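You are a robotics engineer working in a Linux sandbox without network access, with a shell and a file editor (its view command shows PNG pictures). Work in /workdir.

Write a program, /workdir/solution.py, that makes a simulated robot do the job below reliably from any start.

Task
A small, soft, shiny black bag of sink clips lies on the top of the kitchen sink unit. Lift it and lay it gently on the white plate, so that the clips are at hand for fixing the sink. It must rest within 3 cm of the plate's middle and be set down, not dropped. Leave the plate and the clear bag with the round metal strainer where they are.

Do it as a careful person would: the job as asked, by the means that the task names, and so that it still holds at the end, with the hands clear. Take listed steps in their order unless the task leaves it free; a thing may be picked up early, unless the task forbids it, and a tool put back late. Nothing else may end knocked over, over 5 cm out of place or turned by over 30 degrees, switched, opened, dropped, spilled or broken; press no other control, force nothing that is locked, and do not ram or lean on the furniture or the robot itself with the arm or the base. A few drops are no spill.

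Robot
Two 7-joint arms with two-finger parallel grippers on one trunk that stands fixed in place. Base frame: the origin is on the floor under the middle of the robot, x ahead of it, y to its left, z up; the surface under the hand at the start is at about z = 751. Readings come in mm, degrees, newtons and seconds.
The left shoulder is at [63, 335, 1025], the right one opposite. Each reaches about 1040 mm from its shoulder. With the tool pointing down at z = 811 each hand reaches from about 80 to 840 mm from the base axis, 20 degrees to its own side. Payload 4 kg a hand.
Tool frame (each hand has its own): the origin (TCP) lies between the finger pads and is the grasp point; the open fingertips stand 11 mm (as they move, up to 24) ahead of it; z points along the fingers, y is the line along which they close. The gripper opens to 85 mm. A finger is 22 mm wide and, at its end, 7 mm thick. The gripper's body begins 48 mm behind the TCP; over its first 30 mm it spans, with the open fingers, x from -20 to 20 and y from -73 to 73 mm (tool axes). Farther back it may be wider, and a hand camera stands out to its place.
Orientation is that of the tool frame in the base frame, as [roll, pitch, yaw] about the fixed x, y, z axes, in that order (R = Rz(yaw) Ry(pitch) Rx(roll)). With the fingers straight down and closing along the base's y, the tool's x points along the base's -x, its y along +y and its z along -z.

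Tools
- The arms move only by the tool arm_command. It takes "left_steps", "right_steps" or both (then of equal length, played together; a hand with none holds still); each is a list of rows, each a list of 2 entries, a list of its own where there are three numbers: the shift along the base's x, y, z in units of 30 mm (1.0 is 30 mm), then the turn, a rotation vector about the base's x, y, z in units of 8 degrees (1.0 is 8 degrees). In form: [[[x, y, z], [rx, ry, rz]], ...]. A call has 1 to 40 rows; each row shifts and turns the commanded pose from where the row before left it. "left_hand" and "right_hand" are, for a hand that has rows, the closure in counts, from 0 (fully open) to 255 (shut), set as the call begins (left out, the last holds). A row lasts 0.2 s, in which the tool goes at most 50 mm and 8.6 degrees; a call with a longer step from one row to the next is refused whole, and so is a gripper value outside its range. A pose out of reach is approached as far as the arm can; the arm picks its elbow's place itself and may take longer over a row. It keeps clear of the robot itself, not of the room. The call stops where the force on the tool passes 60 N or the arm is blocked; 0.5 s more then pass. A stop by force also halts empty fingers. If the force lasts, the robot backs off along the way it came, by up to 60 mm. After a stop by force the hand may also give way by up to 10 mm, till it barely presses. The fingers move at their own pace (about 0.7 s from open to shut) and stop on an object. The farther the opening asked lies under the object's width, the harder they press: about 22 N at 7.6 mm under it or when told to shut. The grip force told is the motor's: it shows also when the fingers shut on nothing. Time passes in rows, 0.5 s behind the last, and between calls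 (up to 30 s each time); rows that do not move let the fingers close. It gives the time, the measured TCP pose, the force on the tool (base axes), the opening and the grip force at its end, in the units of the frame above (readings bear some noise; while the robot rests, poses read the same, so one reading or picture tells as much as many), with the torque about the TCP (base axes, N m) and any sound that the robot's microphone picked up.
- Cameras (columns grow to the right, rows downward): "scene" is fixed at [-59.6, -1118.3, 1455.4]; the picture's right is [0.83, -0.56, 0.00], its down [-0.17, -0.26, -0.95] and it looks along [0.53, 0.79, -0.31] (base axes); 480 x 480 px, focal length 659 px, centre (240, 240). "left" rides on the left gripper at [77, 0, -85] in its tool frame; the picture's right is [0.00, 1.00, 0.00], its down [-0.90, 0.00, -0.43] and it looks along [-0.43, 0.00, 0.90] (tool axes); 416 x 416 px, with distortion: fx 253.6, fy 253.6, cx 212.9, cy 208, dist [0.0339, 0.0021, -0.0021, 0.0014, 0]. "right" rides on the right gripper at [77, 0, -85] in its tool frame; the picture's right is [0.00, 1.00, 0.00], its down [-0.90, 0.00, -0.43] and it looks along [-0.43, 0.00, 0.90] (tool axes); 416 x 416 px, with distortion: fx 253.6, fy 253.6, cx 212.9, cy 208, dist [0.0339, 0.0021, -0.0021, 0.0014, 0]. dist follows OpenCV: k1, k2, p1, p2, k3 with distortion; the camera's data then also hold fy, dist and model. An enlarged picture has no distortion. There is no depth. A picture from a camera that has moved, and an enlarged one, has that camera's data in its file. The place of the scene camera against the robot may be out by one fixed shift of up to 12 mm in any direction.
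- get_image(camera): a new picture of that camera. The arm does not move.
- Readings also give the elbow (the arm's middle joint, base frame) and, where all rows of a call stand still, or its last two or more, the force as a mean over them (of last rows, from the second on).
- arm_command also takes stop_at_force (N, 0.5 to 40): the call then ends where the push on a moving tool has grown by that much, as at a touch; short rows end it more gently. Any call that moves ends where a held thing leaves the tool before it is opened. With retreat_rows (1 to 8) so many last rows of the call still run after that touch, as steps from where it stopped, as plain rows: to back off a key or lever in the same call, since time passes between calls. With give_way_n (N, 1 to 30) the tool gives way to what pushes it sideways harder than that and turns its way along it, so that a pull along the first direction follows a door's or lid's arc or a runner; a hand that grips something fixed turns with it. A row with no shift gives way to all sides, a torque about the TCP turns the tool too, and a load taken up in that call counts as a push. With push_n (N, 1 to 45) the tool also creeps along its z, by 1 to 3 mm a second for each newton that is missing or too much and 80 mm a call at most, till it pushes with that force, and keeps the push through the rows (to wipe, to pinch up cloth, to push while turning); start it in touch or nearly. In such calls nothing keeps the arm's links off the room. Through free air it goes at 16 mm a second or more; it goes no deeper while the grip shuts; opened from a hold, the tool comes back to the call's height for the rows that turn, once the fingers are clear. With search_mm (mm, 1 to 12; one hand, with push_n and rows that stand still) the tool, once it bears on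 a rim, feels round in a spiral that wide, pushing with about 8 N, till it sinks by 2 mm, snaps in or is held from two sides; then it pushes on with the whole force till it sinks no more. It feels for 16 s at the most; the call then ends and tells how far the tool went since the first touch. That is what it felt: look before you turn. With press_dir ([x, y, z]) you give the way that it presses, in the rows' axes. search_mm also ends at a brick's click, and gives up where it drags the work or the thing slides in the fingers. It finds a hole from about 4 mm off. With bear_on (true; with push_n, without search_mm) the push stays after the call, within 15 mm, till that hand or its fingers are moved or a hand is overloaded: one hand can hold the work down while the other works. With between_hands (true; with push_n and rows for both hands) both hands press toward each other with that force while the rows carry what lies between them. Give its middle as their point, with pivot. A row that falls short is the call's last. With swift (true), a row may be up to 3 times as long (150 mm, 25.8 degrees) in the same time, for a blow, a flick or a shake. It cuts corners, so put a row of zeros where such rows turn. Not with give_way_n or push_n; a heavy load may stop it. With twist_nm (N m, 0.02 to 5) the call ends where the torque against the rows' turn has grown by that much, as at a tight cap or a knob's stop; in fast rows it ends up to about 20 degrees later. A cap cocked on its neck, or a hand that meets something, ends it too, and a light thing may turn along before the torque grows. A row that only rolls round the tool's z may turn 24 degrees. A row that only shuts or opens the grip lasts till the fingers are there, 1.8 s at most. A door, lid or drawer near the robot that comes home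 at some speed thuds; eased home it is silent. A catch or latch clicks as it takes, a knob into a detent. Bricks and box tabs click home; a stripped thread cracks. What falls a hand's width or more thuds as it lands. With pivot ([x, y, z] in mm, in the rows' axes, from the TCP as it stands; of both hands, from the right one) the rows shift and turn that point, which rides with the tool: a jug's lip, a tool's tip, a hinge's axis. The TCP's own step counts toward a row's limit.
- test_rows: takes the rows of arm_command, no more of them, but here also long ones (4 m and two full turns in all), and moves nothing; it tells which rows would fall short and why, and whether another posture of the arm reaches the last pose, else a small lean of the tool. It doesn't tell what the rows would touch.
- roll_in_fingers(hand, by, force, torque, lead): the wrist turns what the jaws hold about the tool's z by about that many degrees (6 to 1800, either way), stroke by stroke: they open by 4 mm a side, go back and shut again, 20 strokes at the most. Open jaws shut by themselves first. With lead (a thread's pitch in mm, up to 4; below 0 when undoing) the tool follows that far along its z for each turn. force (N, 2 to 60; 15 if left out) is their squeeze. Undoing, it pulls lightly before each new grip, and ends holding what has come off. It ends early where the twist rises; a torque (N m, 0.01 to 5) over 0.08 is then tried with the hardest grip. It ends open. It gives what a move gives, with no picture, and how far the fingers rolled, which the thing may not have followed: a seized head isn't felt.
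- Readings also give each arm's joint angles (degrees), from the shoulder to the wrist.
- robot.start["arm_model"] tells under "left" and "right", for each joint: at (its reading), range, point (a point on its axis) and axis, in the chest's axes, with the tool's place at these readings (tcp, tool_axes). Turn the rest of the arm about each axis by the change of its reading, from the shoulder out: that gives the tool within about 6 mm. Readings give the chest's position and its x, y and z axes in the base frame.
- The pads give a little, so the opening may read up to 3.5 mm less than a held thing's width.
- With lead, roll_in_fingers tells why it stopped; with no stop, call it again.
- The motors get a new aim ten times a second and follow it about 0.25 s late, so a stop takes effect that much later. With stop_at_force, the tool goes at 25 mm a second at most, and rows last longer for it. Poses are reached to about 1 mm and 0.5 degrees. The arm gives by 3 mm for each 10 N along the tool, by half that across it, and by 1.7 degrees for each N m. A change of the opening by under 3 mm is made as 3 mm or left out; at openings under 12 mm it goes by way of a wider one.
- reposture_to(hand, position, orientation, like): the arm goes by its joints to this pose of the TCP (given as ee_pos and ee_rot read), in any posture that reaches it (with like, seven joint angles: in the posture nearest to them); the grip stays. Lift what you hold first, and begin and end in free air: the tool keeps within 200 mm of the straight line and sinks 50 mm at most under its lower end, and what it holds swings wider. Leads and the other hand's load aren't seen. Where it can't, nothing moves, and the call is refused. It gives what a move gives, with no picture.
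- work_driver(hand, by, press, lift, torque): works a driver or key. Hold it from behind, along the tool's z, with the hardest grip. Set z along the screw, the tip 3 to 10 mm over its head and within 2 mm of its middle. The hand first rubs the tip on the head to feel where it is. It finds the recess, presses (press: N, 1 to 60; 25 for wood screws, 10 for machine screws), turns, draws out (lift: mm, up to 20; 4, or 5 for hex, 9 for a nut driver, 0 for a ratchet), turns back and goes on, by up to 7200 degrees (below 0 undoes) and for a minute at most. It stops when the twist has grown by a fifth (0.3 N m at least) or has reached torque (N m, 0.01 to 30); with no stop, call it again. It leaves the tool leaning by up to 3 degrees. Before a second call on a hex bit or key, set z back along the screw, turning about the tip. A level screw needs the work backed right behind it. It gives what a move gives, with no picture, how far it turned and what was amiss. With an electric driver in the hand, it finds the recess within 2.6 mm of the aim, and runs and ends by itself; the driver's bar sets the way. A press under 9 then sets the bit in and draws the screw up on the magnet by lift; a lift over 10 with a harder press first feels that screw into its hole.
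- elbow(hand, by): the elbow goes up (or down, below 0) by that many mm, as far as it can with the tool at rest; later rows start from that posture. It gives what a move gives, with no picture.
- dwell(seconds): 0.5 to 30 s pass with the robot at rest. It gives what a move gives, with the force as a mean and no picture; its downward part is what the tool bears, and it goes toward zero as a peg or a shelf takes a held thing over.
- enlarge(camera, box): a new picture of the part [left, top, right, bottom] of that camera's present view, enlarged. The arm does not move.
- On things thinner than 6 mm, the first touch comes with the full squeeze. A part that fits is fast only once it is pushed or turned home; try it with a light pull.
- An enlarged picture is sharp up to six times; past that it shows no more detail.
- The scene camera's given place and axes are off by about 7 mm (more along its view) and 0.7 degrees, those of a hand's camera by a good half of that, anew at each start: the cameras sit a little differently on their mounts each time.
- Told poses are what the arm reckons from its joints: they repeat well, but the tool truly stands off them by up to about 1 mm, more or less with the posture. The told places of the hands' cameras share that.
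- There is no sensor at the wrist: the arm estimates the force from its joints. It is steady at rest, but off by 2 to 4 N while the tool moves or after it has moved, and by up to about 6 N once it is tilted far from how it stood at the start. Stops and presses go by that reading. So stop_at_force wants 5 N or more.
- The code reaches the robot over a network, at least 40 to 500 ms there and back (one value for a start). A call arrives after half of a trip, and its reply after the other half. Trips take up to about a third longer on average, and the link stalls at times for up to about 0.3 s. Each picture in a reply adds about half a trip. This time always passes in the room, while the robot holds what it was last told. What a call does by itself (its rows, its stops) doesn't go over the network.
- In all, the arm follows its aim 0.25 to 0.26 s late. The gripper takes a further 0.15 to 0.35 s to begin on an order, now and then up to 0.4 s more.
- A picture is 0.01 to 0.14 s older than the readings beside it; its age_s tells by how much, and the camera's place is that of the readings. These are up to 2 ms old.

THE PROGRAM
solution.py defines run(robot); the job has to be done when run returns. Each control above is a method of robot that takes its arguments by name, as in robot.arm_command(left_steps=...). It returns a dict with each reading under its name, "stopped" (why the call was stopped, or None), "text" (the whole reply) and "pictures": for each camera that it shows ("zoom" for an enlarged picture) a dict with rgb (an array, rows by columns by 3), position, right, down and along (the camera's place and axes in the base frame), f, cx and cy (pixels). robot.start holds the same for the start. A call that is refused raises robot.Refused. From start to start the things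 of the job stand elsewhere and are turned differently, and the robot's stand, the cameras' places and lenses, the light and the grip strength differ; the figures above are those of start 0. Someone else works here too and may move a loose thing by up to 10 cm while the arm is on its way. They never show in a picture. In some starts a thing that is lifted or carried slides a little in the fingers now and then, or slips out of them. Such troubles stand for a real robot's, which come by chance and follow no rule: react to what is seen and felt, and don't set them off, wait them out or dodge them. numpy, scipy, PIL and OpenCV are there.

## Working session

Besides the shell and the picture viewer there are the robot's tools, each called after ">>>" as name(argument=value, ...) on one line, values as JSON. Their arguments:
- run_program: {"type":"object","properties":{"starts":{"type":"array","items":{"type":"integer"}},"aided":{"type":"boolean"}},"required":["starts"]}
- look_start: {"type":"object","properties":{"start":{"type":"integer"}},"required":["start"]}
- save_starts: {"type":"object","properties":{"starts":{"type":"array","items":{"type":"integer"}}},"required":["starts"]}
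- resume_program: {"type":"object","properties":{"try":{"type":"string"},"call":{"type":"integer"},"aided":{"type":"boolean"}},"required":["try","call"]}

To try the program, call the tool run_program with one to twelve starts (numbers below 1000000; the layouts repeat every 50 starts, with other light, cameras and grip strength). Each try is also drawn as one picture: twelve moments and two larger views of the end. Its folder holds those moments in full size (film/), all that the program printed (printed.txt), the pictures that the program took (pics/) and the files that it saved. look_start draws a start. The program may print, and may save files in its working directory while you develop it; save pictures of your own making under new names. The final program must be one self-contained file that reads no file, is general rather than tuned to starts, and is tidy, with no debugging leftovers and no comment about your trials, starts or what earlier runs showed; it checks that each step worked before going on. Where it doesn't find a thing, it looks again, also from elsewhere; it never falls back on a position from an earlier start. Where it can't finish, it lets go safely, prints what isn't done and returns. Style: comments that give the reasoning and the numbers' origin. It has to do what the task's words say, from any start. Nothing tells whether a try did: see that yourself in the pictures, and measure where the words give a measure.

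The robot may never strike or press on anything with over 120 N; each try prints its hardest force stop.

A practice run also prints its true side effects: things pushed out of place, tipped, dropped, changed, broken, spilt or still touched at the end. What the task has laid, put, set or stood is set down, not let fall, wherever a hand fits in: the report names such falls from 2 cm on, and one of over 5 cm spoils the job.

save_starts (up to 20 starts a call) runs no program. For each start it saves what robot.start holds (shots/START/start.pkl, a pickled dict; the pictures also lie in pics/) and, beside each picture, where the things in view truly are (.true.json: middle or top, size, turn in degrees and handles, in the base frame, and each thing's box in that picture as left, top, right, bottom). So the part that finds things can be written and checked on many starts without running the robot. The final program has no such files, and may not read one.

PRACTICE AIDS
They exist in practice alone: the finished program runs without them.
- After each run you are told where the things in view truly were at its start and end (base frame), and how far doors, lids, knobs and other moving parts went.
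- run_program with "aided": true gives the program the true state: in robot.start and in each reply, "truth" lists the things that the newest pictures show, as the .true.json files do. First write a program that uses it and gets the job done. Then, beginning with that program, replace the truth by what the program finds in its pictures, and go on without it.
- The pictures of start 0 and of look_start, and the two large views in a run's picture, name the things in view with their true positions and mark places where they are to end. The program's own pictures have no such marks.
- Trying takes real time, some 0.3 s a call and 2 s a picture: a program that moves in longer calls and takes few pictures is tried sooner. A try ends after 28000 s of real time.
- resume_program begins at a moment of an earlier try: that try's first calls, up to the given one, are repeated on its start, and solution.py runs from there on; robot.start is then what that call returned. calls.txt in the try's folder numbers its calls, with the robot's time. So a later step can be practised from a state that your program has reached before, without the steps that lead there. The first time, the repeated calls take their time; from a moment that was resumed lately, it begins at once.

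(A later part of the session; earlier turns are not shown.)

```bash
cd /workdir && sed -n 330,700p dev/sol.py
```

```text
    return best_of(bags)


def best_of(bags):
    return max((bag for bag in bags if bag and bag.fit >= LEAST_FIT), key=lambda bag: bag.fit, default=None)


def recentred(picture, bag):
    """Sheen takes from the dark patch and shadow adds to it, so also cut the bag out along its edges.

    The two ways err differently; the mean of their middles is good to about 10 mm.
    """
    view = TopView(picture, bag.position[2], bag.position[:2], (100, 100), step=1.5)
    outside = outside_bag(view.xy - bag.position[:2], bag.yaw)
    labels = np.select([outside < -15, outside < 3, (outside < 22) & view.valid],
                       [cv2.GC_FGD, cv2.GC_PR_FGD, cv2.GC_PR_BGD], cv2.GC_BGD).astype(np.uint8)
    brightened = (255 * (view.rgb / 255) ** 0.6).astype(np.uint8)  # so that edges in the shade count too
    cv2.grabCut(brightened, labels, None, None, None, 1, cv2.GC_INIT_WITH_MASK)
    middle = view.xy[np.isin(labels, (cv2.GC_FGD, cv2.GC_PR_FGD))].mean(axis=0)
    return bag._replace(position=(bag.position + [*middle, view.z]) / 2)


def see_bag(picture, basin, plate):
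    """The bag on the worktop or the plate, else on the basin's floor, or None."""
    def off_basin(xy):
        return abs(xy - basin).max(axis=-1) - BASIN_HALF

    view = TopView(picture, WORKTOP_Z + BAG_HALF[2], basin, (380, 600))
    behind = view.seen_at(WORKTOP_Z)
    x, y = np.moveaxis(behind - basin, -1, 0)
    plain = (off_basin(behind) > 3) & (PLAIN_X[0] < x) & (x < PLAIN_X[1]) & (PLAIN_Y[0] < y) & (y < PLAIN_Y[1])
    plain |= np.linalg.norm(behind - plate, axis=-1) < PLATE_RADIUS
    on_top = fit_bag(view, plain, off_basin(view.xy) > -20)

    view = TopView(picture, BASIN_FLOOR_Z + BAG_HALF[2], basin, (300, 300))
    plain = (off_basin(view.seen_at(BASIN_FLOOR_Z)) < -12) & (off_basin(view.seen_at(WORKTOP_Z)) < -7)
    allowed = off_basin(view.xy) < -20
    if on_top:  # a bag that overhangs the rim is not also on the floor behind it
        allowed &= outside_bag(view.seen_at(on_top.position[2]) - on_top.position[:2], on_top.yaw) > 20
    bag = best_of([on_top, fit_bag(view, plain, allowed)])
    return recentred(picture, bag) if bag else None


# ---------------------------------------------------------------- the arms

class Arm:
    """One arm with its hand, its camera and its latest readings."""

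    def __init__(self, robot, side):
        self.robot, self.side = robot, side
        self.closure = 0
        self.read(robot.start)
        self.aim = self.position, self.rotation  # rows count from the pose last commanded
        self.camera_error = camera_error(robot.start["pictures"][side], self.position, self.rotation)

    def read(self, reply):
        self.position = np.array(reply[f"{self.side}_ee_pos"])
        self.rotation = Rotation.from_euler("xyz", reply[f"{self.side}_ee_rot"], degrees=True)
        self.elbow_z = reply[f"{self.side}_elbow"][2]
        self.opening = reply[f"{self.side}_gripper_width"]
        self.grip_force = reply[f"{self.side}_grip_force"]

    def look(self, reply=None):
        picture = (reply or self.robot.get_image(camera=self.side))["pictures"][self.side]
        picture = dict(picture, position=picture["position"] + self.rotation.apply([0, self.camera_error, 0]))
        return dict(picture, unhidden=unhidden(picture, self.position, self.rotation, self.opening))

    def try_move(self, position, rotation=None, step=40.0, least_rows=1, **options):
        """Go straight to a pose at `step` mm a row (0.2 s).  Tells whether it got there."""
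        rotation = self.aim[1] if rotation is None else rotation
        shift, turn = position - self.aim[0], (rotation * self.aim[1].inv()).as_rotvec(degrees=True)
        count = int(np.clip(np.ceil(max(np.linalg.norm(shift) / step, np.linalg.norm(turn) / 8)), least_rows, 40))
        rows = [[(shift / count / 30).tolist(), (turn / count / 8).tolist()]] * count
        reply = self.robot.arm_command(**{f"{self.side}_steps": rows, f"{self.side}_hand": self.closure}, **options)
        self.read(reply)
        arrived = not reply["stopped"] and self.is_at(position)
        self.aim = (position, rotation) if arrived else (self.position, self.rotation)
        return arrived

    def move(self, position, rotation=None, step=40.0, **options):
        if not self.try_move(position, rotation, step, **options):
            raise Blocked(self.side, position)

    def reposture(self, position, rotation, joints):
        reply = self.robot.reposture_to(hand=self.side, position=list(position), like=joints,
                                        orientation=rotation.as_euler("xyz", degrees=True).tolist())
        self.read(reply)
        self.aim = self.position, self.rotation
        if reply["stopped"] or not self.is_at(position):
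            raise Blocked(self.side, position)

    def tuck_elbow(self):
        """An elbow near its top, at z = 1446, may swing over towards the side wall as the arm reaches out."""
        if self.elbow_z > 1410:
            self.read(self.robot.elbow(hand=self.side, by=1390 - self.elbow_z))  # 200 mm inward of the shoulder

    def is_at(self, position):
        # A pose out of reach gives no stop.  One in reach is met to 1 mm, or 6 mm under a light load.
        return np.linalg.norm(position - self.position) < 10

    def at_height(self, z):
        return np.array([*self.aim[0][:2], z])

    def set_fingers(self, closure, rise=0.0):
        """Five rows give the fingers the second that they need."""
        self.closure = closure
        self.try_move(self.aim[0] + [0, 0, rise], least_rows=5)

    def holds(self):
        """Whether the bag is in the fingers.  Where it has slid to a thinner part, they follow it."""
        for closure in CLOSURES:
            if 0 < self.closure < closure and self.grip_force < HOLDING_FORCE:
                self.set_fingers(closure)
        return self.closure > 0 and self.grip_force >= HOLDING_FORCE


# ---------------------------------------------------------------- the job

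class Job:
    def __init__(self, robot):
        self.robot = robot
        self.left, self.right = Arm(robot, "left"), Arm(robot, "right")
        self.basin = self.plate = self.grasp = None

    def do(self):
        self.find_basin()
        self.find_plate()
        self.take_working_posture()
        for _ in range(ATTEMPTS):
            try:
                self.pick_up()
                self.carry_to_plate()
                self.set_down()
                offset = self.measure_offset()
                if offset <= ALLOWED_OFFSET:
                    return offset
                print(f"The bag lies {offset:.0f} mm from the plate's middle; taking it again.")
            except Slipped as trouble:
                print(f"Looking for the bag again: {trouble}.")
                self.let_go()
            except Blocked as trouble:
                print(f"Beginning again: {trouble}.")
                self.let_go()
                self.take_working_posture()
        raise Unfinished(f"the bag is not in the plate's middle after {ATTEMPTS} attempts")

    def find_basin(self):
        arms = (self.left, self.right)
        self.basin = see_basin([arm.look(self.robot.start) for arm in arms])
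        for shift in ([-50, 50, 0], [0, -100, 0]):
            if self.basin is None:
                for arm in arms:
                    arm.move(arm.position + shift)
                self.basin = see_basin([arm.look() for arm in arms])
        if self.basin is None:
            raise Unfinished("the sink was not found")

    def find_plate(self):
        """Find the plate with the right camera, then park that hand out of the left one's way."""
        for x, y, z, lean in ((300, -340, 1180, 15), (350, -420, 1130, 25), (300, -240, 1200, 0)):
            self.right.move(np.array([x, self.basin[1] + y, z]), orientation(0, lean, roll=180))
            self.plate = see_plate(self.right.look(), self.basin + [0, -300], (300, 250), least_score=0.18)
            if self.plate is not None:
                self.right.move(np.array([270, -550, 1190]), orientation(-30, 0, roll=180))
                return
        raise Unfinished("the plate was not found")

    def take_working_posture(self):
        """Turn the left hand camera-up, so that it can lean, with the elbow away from the side wall.

        The turn begins low and near the body, where the arm has room before the cabinet.
        """
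        self.left.move(np.array([330, 180, 1110]))
        self.left.reposture([520, 260, 1070], orientation(0, 45), joints=[110, 19, 116, 124, -46, 24, 36])

    def travel(self, position, rotation):
        """Move the empty left hand; it goes sideways only above everything on the worktop."""
        if self.left.position[2] < CARRY_Z - 5:
            self.left.move(self.left.at_height(CARRY_Z))
        self.left.tuck_elbow()
        self.left.move(np.array([*position[:2], max(position[2], CARRY_Z)]), rotation)
        if position[2] < CARRY_Z:  # into the basin, whose walls may be near: a touch ends the move
            self.left.move(position, step=5, stop_at_force=15)

    def look_for_bag(self):
        return see_bag(self.left.look(), self.basin, self.plate)

    def search_bag(self):
        """Look from here, then from over each part of the sink unit, the nearest first, till there is no doubt."""
        places = [np.append(self.basin + xy, LOOK_Z)
                  for xy in ((110, 290), (-90, 290), (60, 70), (-90, 0), (60, -110), (-130, -330), (70, -330))]
        bag = self.look_for_bag()
        while places and not (bag and bag.fit >= SURE_FIT):
            places.sort(key=lambda place: -np.linalg.norm(place - self.left.position))
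            place = places.pop()
            self.travel(place, pointing_at(place))
            bag = best_of([bag, self.look_for_bag()])
        if bag is None:
            raise Unfinished("it was not found")
        return bag

    def hover_over_bag(self):
        """Bring the hand over the bag till it is seen right below, where its place is best known."""
        bag = self.search_bag()
        for _ in range(5):
            position, rotation = plan_grasp(self.basin, self.plate, bag)
            above = position + [0, 0, LOOK_HEIGHT]
            right_below = np.linalg.norm(above - self.left.position) < 30
            if not right_below or (rotation * self.left.rotation.inv()).magnitude() > np.radians(15):
                self.travel(above, rotation)
            if right_below:
                return position, rotation
            bag = self.look_for_bag() or self.search_bag()
        raise Unfinished("it was never seen twice in the same place")

    def pick_up(self):
        left = self.left
        position, rotation = self.grasp = self.hover_over_bag()
        left.move(position + [0, 0, 53], rotation, step=5, stop_at_force=15)  # fingertips just above the bag
        # The jaws brush the bag's sides as they pass; 10 N means that a finger has landed on something.
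        left.try_move(position - [0, 0, 2], step=5, stop_at_force=10)
        if left.position[2] > position[2] + 15:
            raise Slipped("the fingers didn't get round it")
        left.set_fingers(CLOSURES[0], rise=10)  # the pinched bag swells, and the fingertips reach 13 mm farther
        self.carry(left.at_height(CARRY_Z), step=10)

    def carry(self, position, rotation=None, step=25.0):
        """Move with the bag, at 125 mm/s at the most, checking the grip before and after."""
        for _ in range(3):  # a bag that slides in the fingers ends the move early
            arrived = self.left.holds() and self.left.try_move(position, rotation, step)
            if not self.left.holds():
                raise Slipped("it is not in the fingers")
            if arrived:
                return
        raise Blocked("left", position)

    def carry_before_plate(self, short):
        self.carry(np.append(self.plate, CARRY_Z) - short * direction(bearing(self.plate)), pointing_at(self.plate))

    def find_plate_again(self):
        """The held bag hides what is under it, so look from a little short of the plate.

        From nearer, the camera's tilt error counts less; from farther, a plate that was moved shows.
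        """
        for short in (45, 125, 200):
            self.carry_before_plate(short)
            plate = see_plate(self.left.look(), self.plate)
            if plate is not None:
                return plate
        raise Unfinished("the plate was not found again")

    def carry_to_plate(self):
        """Someone may have moved the plate, so go on looking till two looks agree."""
        for _ in range(4):
            expected, self.plate = self.plate, self.find_plate_again()
            if np.linalg.norm(self.plate - expected) < 20:
                break
        self.carry_before_plate(0)

    def set_down(self):
        """Lower the bag till the plate bears it, open the fingers and rise."""
        left = self.left
        touch_z = PLATE_FLOOR_Z + BAG_HANG
        # 5 N is the least force that the arm can tell from its own error.  That error may end the
        # move early, so a stop well above the plate is tried again with a firmer touch.
        for force in (5, 7, 9):
            left.try_move(left.at_height(touch_z - 15), step=4, stop_at_force=force)
            if not left.holds():
                raise Slipped("it slid out before it was set down")
            if left.position[2] < touch_z + 12:
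                break
        left.set_fingers(0, rise=-4)  # the bag flattens as it is let go, and the hand follows it
        left.move(left.at_height(LOOK_Z), step=10)

    def measure_offset(self):
        """The bag's distance from the plate's middle.  One picture gives both, so its errors cancel."""
        for shift in ([0, 0, 0], [-30, 30, 20]):
            if any(shift):
                self.left.move(self.left.position + shift)
            picture = self.left.look()
            plate = see_plate(picture, self.plate)
            bag = see_bag(picture, self.basin, self.plate)
            if plate is not None and bag:
                self.plate = plate
                return np.linalg.norm(bag.position[:2] - plate)
        raise Slipped("it is not seen with the plate")

    def let_go(self):
        """Put a bag that is still held back where it came from; leave the hand open and raised."""
        left = self.left
        if left.holds():
            position, rotation = self.grasp
            left.try_move(left.at_height(CARRY_Z), step=10)
            left.try_move(np.array([*position[:2], CARRY_Z]), rotation, step=25)
            # Down till it touches, which is also safe where the way back was cut short.
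            left.try_move(left.at_height(BASIN_FLOOR_Z + BAG_HANG), step=6, stop_at_force=8)
        if left.closure:
            left.set_fingers(0)
        if left.position[2] < CARRY_Z + 30:
            left.try_move(left.at_height(CARRY_Z + 30), step=15)

    def draw_back(self):
        """Take the hand 100 mm back towards the shoulder and a little up, clear of everything."""
        self.left.try_move(self.left.position - 100 * direction(bearing(self.left.position)) + [0, 0, 30])


def run(robot):
    job = Job(robot)
    try:
        offset = job.do()
    except (Unfinished, Blocked, robot.Refused) as trouble:
        job.let_go()
        print(f"Not done: the bag is not laid on the plate, because {trouble}.")
    else:
        job.draw_back()
        print(f"Done: the bag lies {offset:.0f} mm from the plate's middle.")
```

```bash
cd /workdir && ls; ls dev; cat dev/fault.py; cat dev/wrap.py; cat dev/seq.py; cat dev/dumpt.py
```

```text
dev
pics
runs
shots
solution.py
start0
D.pkl
E.pkl
F.pkl
G.pkl
bias.py
dump.py
dumpt.py
e1.py
e2.py
e3.py
e4.py
ends.py
ev.py
fault.py
flip.py
gather.py
geo.py
kin.py
lib.py
lib2.py
logs.py
m1.png
m2.png
mk.py
mont.py
post.py
rect.py
seq.py
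show.py
sol.py
sol_v1.py
sol_v2.py
sol_v3.py
sol_v4.py
summ.py
t1.py
t10.py
t11.py
t12.py
t13.py
t14.py
t15.py
t16.py
t17.py
t18.py
t19.py
t2.py
t20.py
t21.py
t22.py
t23.py
t24.py
t25.py
t26.py
t27.py
t28.py
t29.py
t3.py
t30.py
t31.py
t32.py
t33.py
t4.py
t5.py
t6.py
t7.py
t8.py
t9.py
vis.py
wrap.py


# ---- development wrapper: logs every call and injects one fault
import pickle as _pk
FRAC = (0.05, 1)
_run = run
class _Log:
    def __init__(s, r):
        s.r = r; s.start = r.start; s.Refused = r.Refused; s.log = [('start', {}, r.start)]
        s.rng = np.random.default_rng(int(abs(r.start['left_ee_pos'][0] * 1000 + r.start['right_ee_pos'][1] * 10)))
        s.kind = s.rng.choice(KINDS); s.done = False; s.held = False; s.last = r.start
        a = s.rng.uniform(0, 2 * np.pi); s.off = s.rng.uniform(30, 95) * np.array([np.cos(a), np.sin(a), 0])
        if s.kind == 'bag': s.off = np.array([[-30, 20, 0], [0, 35, 0], [0, -35, 0], [35, 0, 0], [-40, 0, 0], [45, 30, 0]][s.rng.integers(6)], float)
        s.frac = s.rng.uniform(*FRAC)
        print('fault', s.kind, s.off.round() if s.kind in ('bag', 'plate', 'plate2') else round(s.frac, 2))
    def do(s, n, **k):
        o = getattr(s.r, n)(**k); s.log.append((n, k, o))
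        if 'left_ee_pos' in o: s.last = o
        return o
    def __getattr__(s, n):
        def call(**k):
            rows = k.get('left_steps', [])
            if not s.done and k.get('left_hand') and (s.kind == 'slip' and len(rows) > 12 and 'stop_at_force' not in k
                                                      or s.kind == 'late' and 'stop_at_force' in k
                                                      or s.kind == 'lift' and s.held):
                s.done = True; m = max(1, int(len(rows) * s.frac * (0.5 if s.kind == 'late' else 1)))
                s.do(n, **dict(k, left_steps=rows[:m]))
                s.do(n, left_steps=rows[:2] if s.kind == 'slip' else [[[0, 0, 0], [0, 0, 0]]] * 2, left_hand=0)
                s.do(n, left_steps=[[[0, 0, 0], [0, 0, 0]]] * 3, left_hand=0)
                o = s.do(n, left_steps=[[[0, 0, 0], [0, 0, 0]]] * 4, left_hand=k['left_hand'])
                return dict(o, stopped='the held thing left the tool')
            if k.get('left_hand'): s.held = True
            if 'stop_at_force' in k and (s.kind == 'bag' or s.kind == 'plate' and s.held): s.done = True
            o = s.do(n, **k)
            if n == 'get_image' and not s.done and (s.kind == 'bag' and k['camera'] == 'left' or s.kind == 'plate' and s.held
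                                                    or s.kind == 'plate2' and k['camera'] == 'right'):
                c = k['camera']; p = o['pictures'][c]
                M = {'true': p['position'].copy()}
                o = dict(o, pictures={c: dict(p, position=p['position'] + s.off, shift=s.off)})
            return o
        return call
_unh = unhidden
def unhidden(picture, position, rotation, opening):
    return _unh(picture, position + picture.get('shift', 0), rotation, opening)
def run(robot):
    L = _Log(robot)
    try: _run(L)
    finally: _pk.dump(L.log, open('log.pkl', 'wb'))


# ---- development wrapper: logs every call
import pickle as _pk
_run = run
class _Log:
    def __init__(s, r):
        s.r = r; s.start = r.start; s.Refused = r.Refused; s.log = [('start', {}, r.start)]
    def __getattr__(s, n):
        def call(**k):
            o = getattr(s.r, n)(**k); s.log.append((n, k, o)); return o
        return call
def run(robot):
    L = _Log(robot)
    try: _run(L)
    finally: _pk.dump(L.log, open('log.pkl', 'wb'))
from ev import *
ims=[]
for d in sys.argv[1:]:
    b,pl=truth(d); B=b[:2]-[674,297]+[561,-18]
    for i,c,p,S in views(d):
        if i<7: continue
        im=p['rgb'][...,::-1].copy(); t=''
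        if S[c+'_gripper_width']>70:
            r=see_bag(p,B,pl)
            if r:
                t='yaw %d f%.2f'%(r.yaw,r.fit); u=np.r_[np.cos(np.radians(r.yaw)),np.sin(np.radians(r.yaw)),0]*46
                q=project(p,np.array([r.position-u,r.position+u,r.position]))[0].round().astype(int); cv2.line(im,tuple(q[0]),tuple(q[1]),(0,255,0),2); cv2.circle(im,tuple(q[2]),4,(0,0,255),-1)
        cv2.putText(im,'%s %d %s'%(d.split('start')[1],i,t),(5,25),0,.7,(0,255,255),2); ims.append(im)
mont(ims[:35],'dev/m1.png',7,260)
import pickle,sys,numpy as np
L=pickle.load(open(sys.argv[1]+'/log.pkl','rb'))
for i,(n,k,o) in enumerate(L):
    T={x['name']:x for x in o.get('truth',[])}; tb=[T[x]['centre'] for x in ('sink clip pack','side plate') if x in T]
    if n in('get_image',): print(i,n,k,tb); continue
    h='right' if 'right_steps' in k else 'left'
    print(i,n[:6],h[0],len(k.get(h+'_steps',[])),k.get(h+'_hand'),k.get('stop_at_force',''),'t',o['clock'],o[h+'_ee_pos'],'F',o[h+'_force'],'w',o[h+'_gripper_width'],o[h+'_grip_force'],(o['stopped'] or '')[:60],[v for kk,v in o.items() if 'sound' in kk] or '',tb)
```

```bash
cd /workdir && ls runs | tail -5; ls runs/*025* | head -30; python dev/dumpt.py $(ls -d runs/*025*1506* | head -1) | cut -c1-230
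```

```text
025_start1514
025_start1517
025_start410
025_start800
025_start818
runs/025_start1501:
calls.txt
film
film.png
log.pkl
pics
printed.txt
solution.py

runs/025_start1503:
calls.txt
film
film.png
log.pkl
pics
printed.txt
solution.py

runs/025_start1505:
calls.txt
film
film.png
log.pkl
pics
printed.txt
solution.py

runs/025_start1506:
calls.txt
film
0 start l 0 None  t 0.0 [336.7, 168.9, 1205.7] F [0.0, 0.0, 0.0] w 85.2 0.0   [[624.0, 297.0, 947.0], [542.0, -335.0, 927.0]]
1 arm_co r 5 0  t 3.1 [300.0, -358.6, 1179.9] F [-0.1, 1.3, 1.3] w 85.2 0.0   [[624.0, 297.0, 947.0], [542.0, -335.0, 927.0]]
2 get_image {'camera': 'right'} [[624.0, 297.0, 947.0], [542.0, -335.0, 927.0]]
3 arm_co r 5 0  t 5.2 [269.8, -549.5, 1189.6] F [0.1, 0.7, 0.6] w 85.2 0.1   [[624.0, 297.0, 947.0], [542.0, -335.0, 927.0]]
4 arm_co l 3 0  t 6.5 [330.1, 180.1, 1110.1] F [1.4, 0.2, -0.3] w 85.2 0.1   [[624.0, 297.0, 947.0], [542.0, -335.0, 927.0]]
5 repost l 0 None  t 13.2 [519.8, 260.1, 1070.5] F [0.2, 1.8, -1.2] w 85.2 0.0   [[624.0, 297.0, 947.0], [542.0, -335.0, 927.0]]
6 get_image {'camera': 'left'} [[624.0, 297.0, 947.0], [542.0, -335.0, 927.0]]
7 elbow l 0 None  t 15.4 [519.8, 260.4, 1070.5] F [1.5, 3.9, -0.4] w 85.2 0.0   [[624.0, 297.0, 947.0], [542.0, -335.0, 927.0]]
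8 arm_co l 3 0  t 16.9 [628.1, 296.4, 1040.8] F [-1.7, 1.3, 0.8] w 85.2 0.1   [[624.0, 297.0, 947.0], [542.0, -335.0, 927.0]]
9 get_image {'camera': 'left'} [[624.0, 297.0, 947.0], [542.0, -335.0, 927.0]]
10 arm_co l 9 0 15 t 20.0 [626.8, 300.0, 999.0] F [-0.6, 1.9, 0.6] w 85.2 0.0   [[624.0, 297.0, 947.0], [542.0, -335.0, 927.0]]
11 arm_co l 11 0 10 t 22.9 [627.3, 300.0, 944.2] F [-1.8, 1.6, 0.6] w 85.2 0.1   [[625.0, 297.0, 942.0], [542.0, -335.0, 927.0]]
12 arm_co l 5 140  t 25.1 [627.0, 300.2, 957.2] F [-1.1, 0.9, 2.8] w 42.0 13.0   [[631.0, 301.0, 949.0], [542.0, -335.0, 927.0]]
13 arm_co l 6 140  t 27.0 [626.6, 299.9, 1011.2] F [-1.8, 4.2, -1.1] w 40.8 9.7   [[630.0, 301.0, 1000.0], [542.0, -335.0, 927.0]]
14 arm_co l 25 140  t 32.8 [516.9, -299.7, 1010.9] F [-1.0, 2.5, -2.9] w 40.8 9.5   [[520.0, -302.0, 999.0], [542.0, -335.0, 927.0]]
15 get_image {'camera': 'left'} [[520.0, -301.0, 1000.0], [542.0, -335.0, 927.0]]
16 arm_co l 4 140  t 34.6 [435.6, -319.1, 1011.2] F [-1.2, 0.2, -4.2] w 40.8 9.3   [[439.0, -321.0, 1000.0], [542.0, -335.0, 927.0]]
17 get_image {'camera': 'left'} [[438.0, -322.0, 1000.0], [542.0, -335.0, 927.0]]
18 arm_co l 2 140  t 36.2 [451.2, -358.3, 1011.2] F [-1.0, 1.8, -3.2] w 40.8 9.3   [[454.0, -361.0, 1000.0], [542.0, -335.0, 927.0]]
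19 arm_co l 15 140 5 t 38.0 [451.7, -358.7, 996.7] F [0.2, -0.4, -1.7] w 40.8 9.6 stopped in row 5 (left hand): the force on the tool changed   [[455.0, -361.0, 985.0], [542.0, -335.0, 927.0]]
20 arm_co l 12 140 7 t 41.0 [450.7, -358.7, 965.9] F [-1.0, 1.5, 2.1] w 41.2 11.5 stopped in row 12 (left hand): the force on the tool changed  [[454.0, -361.0, 957.0], [538.0, -336.0, 939.0]]
21 arm_co l 5 0  t 43.7 [451.3, -358.9, 960.0] F [-0.8, 1.6, -1.5] w 85.2 0.1   [[467.0, -357.0, 958.0], [542.0, -335.0, 927.0]]
22 arm_co l 9 0  t 46.2 [451.3, -358.0, 1045.8] F [-1.3, 2.2, -2.9] w 85.2 0.1   [[470.0, -356.0, 957.0], [542.0, -335.0, 927.0]]
23 get_image {'camera': 'left'} [[470.0, -356.0, 957.0], [542.0, -335.0, 927.0]]
24 get_image {'camera': 'left'} [[470.0, -356.0, 957.0], [542.0, -335.0, 927.0]]
25 arm_co l 11 0 15 t 50.3 [477.4, -356.3, 998.3] F [-3.3, 2.7, -0.2] w 85.2 0.2   [[471.0, -356.0, 957.0], [542.0, -335.0, 927.0]]
26 arm_co l 11 0 10 t 53.2 [476.5, -355.6, 944.2] F [-0.2, 3.4, 1.4] w 85.2 0.1   [[487.0, -351.0, 953.0], [542.0, -335.0, 927.0]]
27 arm_co l 5 140  t 54.9 [477.0, -355.8, 959.4] F [-1.4, 1.8, 4.6] w 42.0 11.0   [[485.0, -359.0, 963.0], [546.0, -327.0, 929.0]]
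28 arm_co l 6 140  t 56.9 [476.6, -356.1, 1010.4] F [-0.7, 0.8, -4.0] w 40.4 6.0   [[486.0, -360.0, 1011.0], [546.0, -326.0, 927.0]]
29 arm_co l 3 140  t 58.2 [507.2, -305.5, 1010.4] F [-0.3, 1.5, -3.9] w 40.4 6.2   [[516.0, -310.0, 1010.0], [546.0, -326.0, 927.0]]
30 get_image {'camera': 'left'} [[516.0, -309.0, 1011.0], [546.0, -326.0, 927.0]]
31 arm_co l 2 140  t 59.6 [545.0, -328.3, 1010.4] F [-1.8, -0.8, -2.6] w 40.4 6.6   [[554.0, -333.0, 1011.0], [546.0, -326.0, 927.0]]
32 arm_co l 15 140 5 t 63.1 [545.0, -328.4, 965.4] F [-1.5, -1.8, 1.3] w 40.4 6.5 stopped in row 14 (left hand): the force on the tool changed  [[554.0, -333.0, 966.0], [546.0, -326.0, 927.0]]
33 arm_co l 5 0  t 65.3 [544.7, -328.7, 960.6] F [-1.5, 0.0, 0.2] w 85.2 0.0   [[541.0, -331.0, 955.0], [546.0, -326.0, 927.0]]
34 arm_co l 9 0  t 67.8 [545.0, -328.4, 1046.2] F [-1.7, 3.1, -3.4] w 85.2 0.0   [[526.0, -342.0, 1009.0], [546.0, -326.0, 927.0]]
35 get_image {'camera': 'left'} [[527.0, -341.0, 1010.0], [546.0, -326.0, 927.0]]
36 get_image {'camera': 'left'} [[526.0, -342.0, 1009.0], [546.0, -326.0, 927.0]]
37 arm_co l 2 0  t 70.2 [540.9, -381.6, 1040.4] F [-1.8, 0.1, -2.8] w 85.2 0.0   [[522.0, -393.0, 1001.0], [546.0, -326.0, 927.0]]
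38 get_image {'camera': 'left'} [[517.0, -394.0, 1001.0], [546.0, -326.0, 927.0]]
39 arm_co l 3 0  t 72.1 [527.7, -418.2, 1041.2] F [-1.0, 1.4, -3.1] w 85.2 0.2   [[499.0, -436.0, 996.0], [546.0, -326.0, 927.0]]
40 get_image {'camera': 'left'} [[500.0, -429.0, 999.0], [546.0, -326.0, 927.0]]
41 arm_co l 10 0 15 t 75.3 [516.8, -441.3, 999.1] F [-0.5, 1.8, -2.4] w 85.2 0.0   [[493.0, -453.0, 959.0], [546.0, -326.0, 927.0]]
42 arm_co l 11 0 10 t 78.0 [518.0, -440.0, 964.8] F [-0.5, 5.1, -1.8] w 85.2 0.0 stopped in row 10 (left hand): the force on the tool changed  [[494.0, -441.0, 949.0], [548.0, -322.0, 927.0]]
43 arm_co l 6 0  t 79.9 [517.3, -441.0, 1042.6] F [-1.7, 1.6, -3.1] w 85.2 0.0   [[487.0, -457.0, 996.0], [548.0, -322.0, 927.0]]
44 get_image {'camera': 'left'} [[487.0, -458.0, 996.0], [548.0, -322.0, 927.0]]
45 arm_co l 3 0  t 81.9 [580.7, -350.2, 1048.0] F [1.0, 0.9, -2.7] w 85.2 0.1   [[548.0, -355.0, 1004.0], [548.0, -322.0, 927.0]]
46 get_image {'camera': 'left'} [[545.0, -358.0, 1002.0], [548.0, -322.0, 927.0]]
47 arm_co l 6 0  t 84.5 [552.8, -368.5, 1042.8] F [-2.0, 0.8, 0.4] w 85.2 0.0   [[542.0, -391.0, 998.0], [548.0, -322.0, 927.0]]
48 get_image {'camera': 'left'} [[541.0, -397.0, 995.0], [548.0, -322.0, 927.0]]
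49 arm_co l 8 0  t 87.5 [593.7, -412.9, 1043.2] F [-3.3, 1.6, -4.2] w 85.2 0.0   [[569.0, -412.0, 1001.0], [548.0, -322.0, 927.0]]
50 get_image {'camera': 'left'} [[567.0, -415.0, 1000.0], [548.0, -322.0, 927.0]]
51 arm_co l 2 0  t 89.2 [566.8, -440.5, 1043.7] F [1.1, 1.8, -1.5] w 85.2 0.0   [[538.0, -449.0, 1000.0], [548.0, -322.0, 927.0]]
52 get_image {'camera': 'left'} [[540.0, -448.0, 1002.0], [548.0, -322.0, 927.0]]
53 get_image {'camera': 'left'} [[532.0, -463.0, 956.0], [548.0, -322.0, 927.0]]
54 arm_co l 3 0  t 92.5 [581.1, -349.8, 1048.3] F [-1.3, 0.7, -1.5] w 85.2 0.0   [[532.0, -463.0, 955.0], [548.0, -322.0, 927.0]]
55 get_image {'camera': 'left'} [[532.0, -463.0, 955.0], [548.0, -322.0, 927.0]]
56 arm_co l 5 0  t 94.8 [381.4, -349.3, 1047.5] F [-0.8, -0.4, -0.8] w 85.2 0.1   [[532.0, -463.0, 955.0], [548.0, -322.0, 927.0]]
57 get_image {'camera': 'left'} [[532.0, -463.0, 955.0], [548.0, -322.0, 927.0]]
58 arm_co l 8 0  t 97.8 [572.1, -129.7, 1047.9] F [0.3, 0.4, -1.2] w 85.2 0.0   [[532.0, -463.0, 955.0], [548.0, -322.0, 927.0]]
59 get_image {'camera': 'left'} [[532.0, -463.0, 955.0], [548.0, -322.0, 927.0]]
60 arm_co l 5 0  t 100.3 [571.3, 50.2, 1048.3] F [0.3, -0.5, -1.6] w 85.2 0.1   [[532.0, -463.0, 955.0], [548.0, -322.0, 927.0]]
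61 get_image {'camera': 'left'} [[532.0, -463.0, 955.0], [548.0, -322.0, 927.0]]
62 elbow l 0 None  t 102.9 [571.3, 50.1, 1047.4] F [0.0, 2.7, -1.1] w 85.2 0.2   [[532.0, -463.0, 955.0], [548.0, -322.0, 927.0]]
63 arm_co l 5 0  t 104.6 [421.6, -19.5, 1048.0] F [-2.1, 3.2, -1.5] w 85.2 0.1   [[532.0, -463.0, 955.0], [548.0, -322.0, 927.0]]
64 get_image {'camera': 'left'} [[532.0, -463.0, 955.0], [548.0, -322.0, 927.0]]
65 elbow l 0 None  t 106.7 [421.7, -19.8, 1047.3] F [-0.1, 1.1, 0.2] w 85.2 0.0   [[532.0, -463.0, 955.0], [548.0, -322.0, 927.0]]
66 arm_co l 8 0  t 109.1 [421.4, 269.9, 1047.2] F [-0.3, 0.3, 0.2] w 85.2 0.0   [[532.0, -463.0, 955.0], [548.0, -322.0, 927.0]]
67 get_image {'camera': 'left'} [[532.0, -463.0, 955.0], [548.0, -322.0, 927.0]]
68 arm_co l 5 0  t 112.5 [621.9, 270.6, 1048.5] F [-1.6, 1.2, -0.3] w 85.2 0.1   [[532.0, -463.0, 955.0], [548.0, -322.0, 927.0]]
69 get_image {'camera': 'left'} [[532.0, -463.0, 955.0], [548.0, -322.0, 927.0]]
70 arm_co l 19 0  t 117.6 [538.6, -453.2, 1042.4] F [-2.4, 2.3, -1.4] w 85.2 0.0   [[532.0, -463.0, 955.0], [548.0, -322.0, 927.0]]
71 get_image {'camera': 'left'} [[532.0, -463.0, 955.0], [548.0, -322.0, 927.0]]
72 arm_co l 9 0 15 t 120.7 [545.3, -464.1, 999.3] F [-1.4, 2.3, -0.9] w 85.2 0.1   [[532.0, -463.0, 955.0], [548.0, -322.0, 927.0]]
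73 arm_co l 11 0 10 t 123.6 [546.0, -463.0, 952.5] F [-1.6, 2.5, 6.3] w 86.3 0.6   [[535.0, -449.0, 946.0], [549.0, -312.0, 927.0]]
74 arm_co l 5 140  t 125.3 [546.7, -462.9, 961.6] F [-2.5, 3.8, 5.5] w 40.4 7.2   [[539.0, -450.0, 949.0], [552.0, -304.0, 927.0]]
75 arm_co l 6 140  t 127.4 [545.0, -463.9, 1012.8] F [-3.1, 0.3, -2.9] w 37.6 0.1 stopped in row 6 (left hand): the held thing left the tool;   [[552.0, -465.0, 955.0], [552.0, -304.0, 927.0]]
76 arm_co l 5 175  t 129.5 [544.9, -464.0, 1012.6] F [-3.0, 0.2, -2.8] w 26.8 0.0   [[552.0, -465.0, 955.0], [552.0, -304.0, 927.0]]
77 arm_co l 5 210  t 131.4 [544.9, -464.0, 1012.6] F [-2.9, 0.4, -2.8] w 14.8 0.2   [[552.0, -465.0, 954.0], [552.0, -304.0, 927.0]]
78 arm_co l 5 0  t 134.1 [544.9, -463.9, 1012.5] F [-3.1, 0.4, -2.8] w 85.2 0.0   [[552.0, -465.0, 955.0], [552.0, -304.0, 927.0]]
79 arm_co l 2 0  t 135.2 [544.8, -463.7, 1042.2] F [-1.4, 2.1, -1.0] w 85.2 0.1   [[552.0, -465.0, 954.0], [552.0, -304.0, 927.0]]
80 get_image {'camera': 'left'} [[552.0, -465.0, 955.0], [552.0, -304.0, 927.0]]
81 arm_co l 4 0  t 137.0 [582.4, -348.7, 1046.8] F [-1.7, 1.1, -0.7] w 85.2 0.1   [[552.0, -465.0, 955.0], [552.0, -304.0, 927.0]]
82 get_image {'camera': 'left'} [[552.0, -465.0, 955.0], [552.0, -304.0, 927.0]]
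83 arm_co l 5 0  t 140.0 [383.5, -348.0, 1046.5] F [-1.5, 1.6, -1.6] w 85.2 0.0   [[552.0, -465.0, 955.0], [552.0, -304.0, 927.0]]
84 get_image {'camera': 'left'} [[552.0, -465.0, 955.0], [552.0, -304.0, 927.0]]
85 arm_co l 5 0  t 142.3 [556.7, -446.8, 1042.4] F [-1.4, 2.4, -2.2] w 85.2 0.0   [[552.0, -465.0, 955.0], [552.0, -304.0, 927.0]]
86 get_image {'camera': 'left'} [[552.0, -465.0, 955.0], [552.0, -304.0, 927.0]]
87 arm_co l 9 0 15 t 146.3 [553.4, -454.9, 1000.1] F [-2.4, 1.7, -2.2] w 85.2 0.1   [[552.0, -465.0, 954.0], [552.0, -304.0, 927.0]]
88 arm_co l 11 0 10 t 149.2 [553.2, -455.3, 944.8] F [-1.5, 0.9, 1.0] w 85.2 0.4   [[553.0, -442.0, 943.0], [552.0, -304.0, 927.0]]
89 arm_co l 5 140  t 150.9 [554.3, -453.7, 958.3] F [-2.2, 3.3, 1.7] w 44.0 14.6   [[554.0, -446.0, 952.0], [552.0, -304.0, 927.0]]
90 arm_co l 6 140  t 152.8 [554.0, -454.8, 1011.6] F [-1.5, 2.3, -4.4] w 42.0 12.5   [[554.0, -448.0, 1002.0], [552.0, -304.0, 927.0]]
91 arm_co l 7 140  t 155.0 [516.6, -292.5, 1011.9] F [-0.4, 0.4, -2.7] w 41.6 12.2   [[513.0, -285.0, 1004.0], [552.0, -304.0, 927.0]]
92 get_image {'camera': 'left'} [[513.0, -285.0, 1004.0], [552.0, -304.0, 927.0]]
93 arm_co l 1 140  t 156.4 [519.1, -269.8, 1011.4] F [1.4, 0.5, -1.2] w 41.6 13.1   [[515.0, -262.0, 1004.0], [552.0, -304.0, 927.0]]
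94 get_image {'camera': 'left'} [[516.0, -262.0, 1004.0], [552.0, -304.0, 927.0]]
95 arm_co l 2 140  t 157.8 [549.0, -304.5, 1011.3] F [-0.8, 1.9, -3.4] w 41.6 12.3   [[545.0, -296.0, 1004.0], [552.0, -304.0, 927.0]]
96 arm_co l 15 140 5 t 161.2 [549.1, -304.4, 966.5] F [-1.4, 2.4, 0.1] w 42.0 13.5 stopped in row 14 (left hand): the force on the tool changed  [[545.0, -296.0, 960.0], [552.0, -304.0, 927.0]]
97 arm_co l 5 0  t 163.5 [549.7, -304.0, 963.0] F [-1.9, 2.9, 0.5] w 85.2 0.3   [[546.0, -291.0, 949.0], [552.0, -304.0, 927.0]]
98 arm_co l 9 0  t 166.0 [549.5, -303.2, 1047.1] F [-0.6, -0.8, -3.1] w 85.2 0.0   [[547.0, -289.0, 949.0], [552.0, -304.0, 927.0]]
99 get_image {'camera': 'left'} [[547.0, -289.0, 949.0], [552.0, -304.0, 927.0]]
100 arm_co l 3 0  t 167.9 [488.9, -222.7, 1076.9] F [-0.8, 0.0, -2.0] w 85.2 0.0   [[547.0, -289.0, 949.0], [552.0, -304.0, 927.0]]
```

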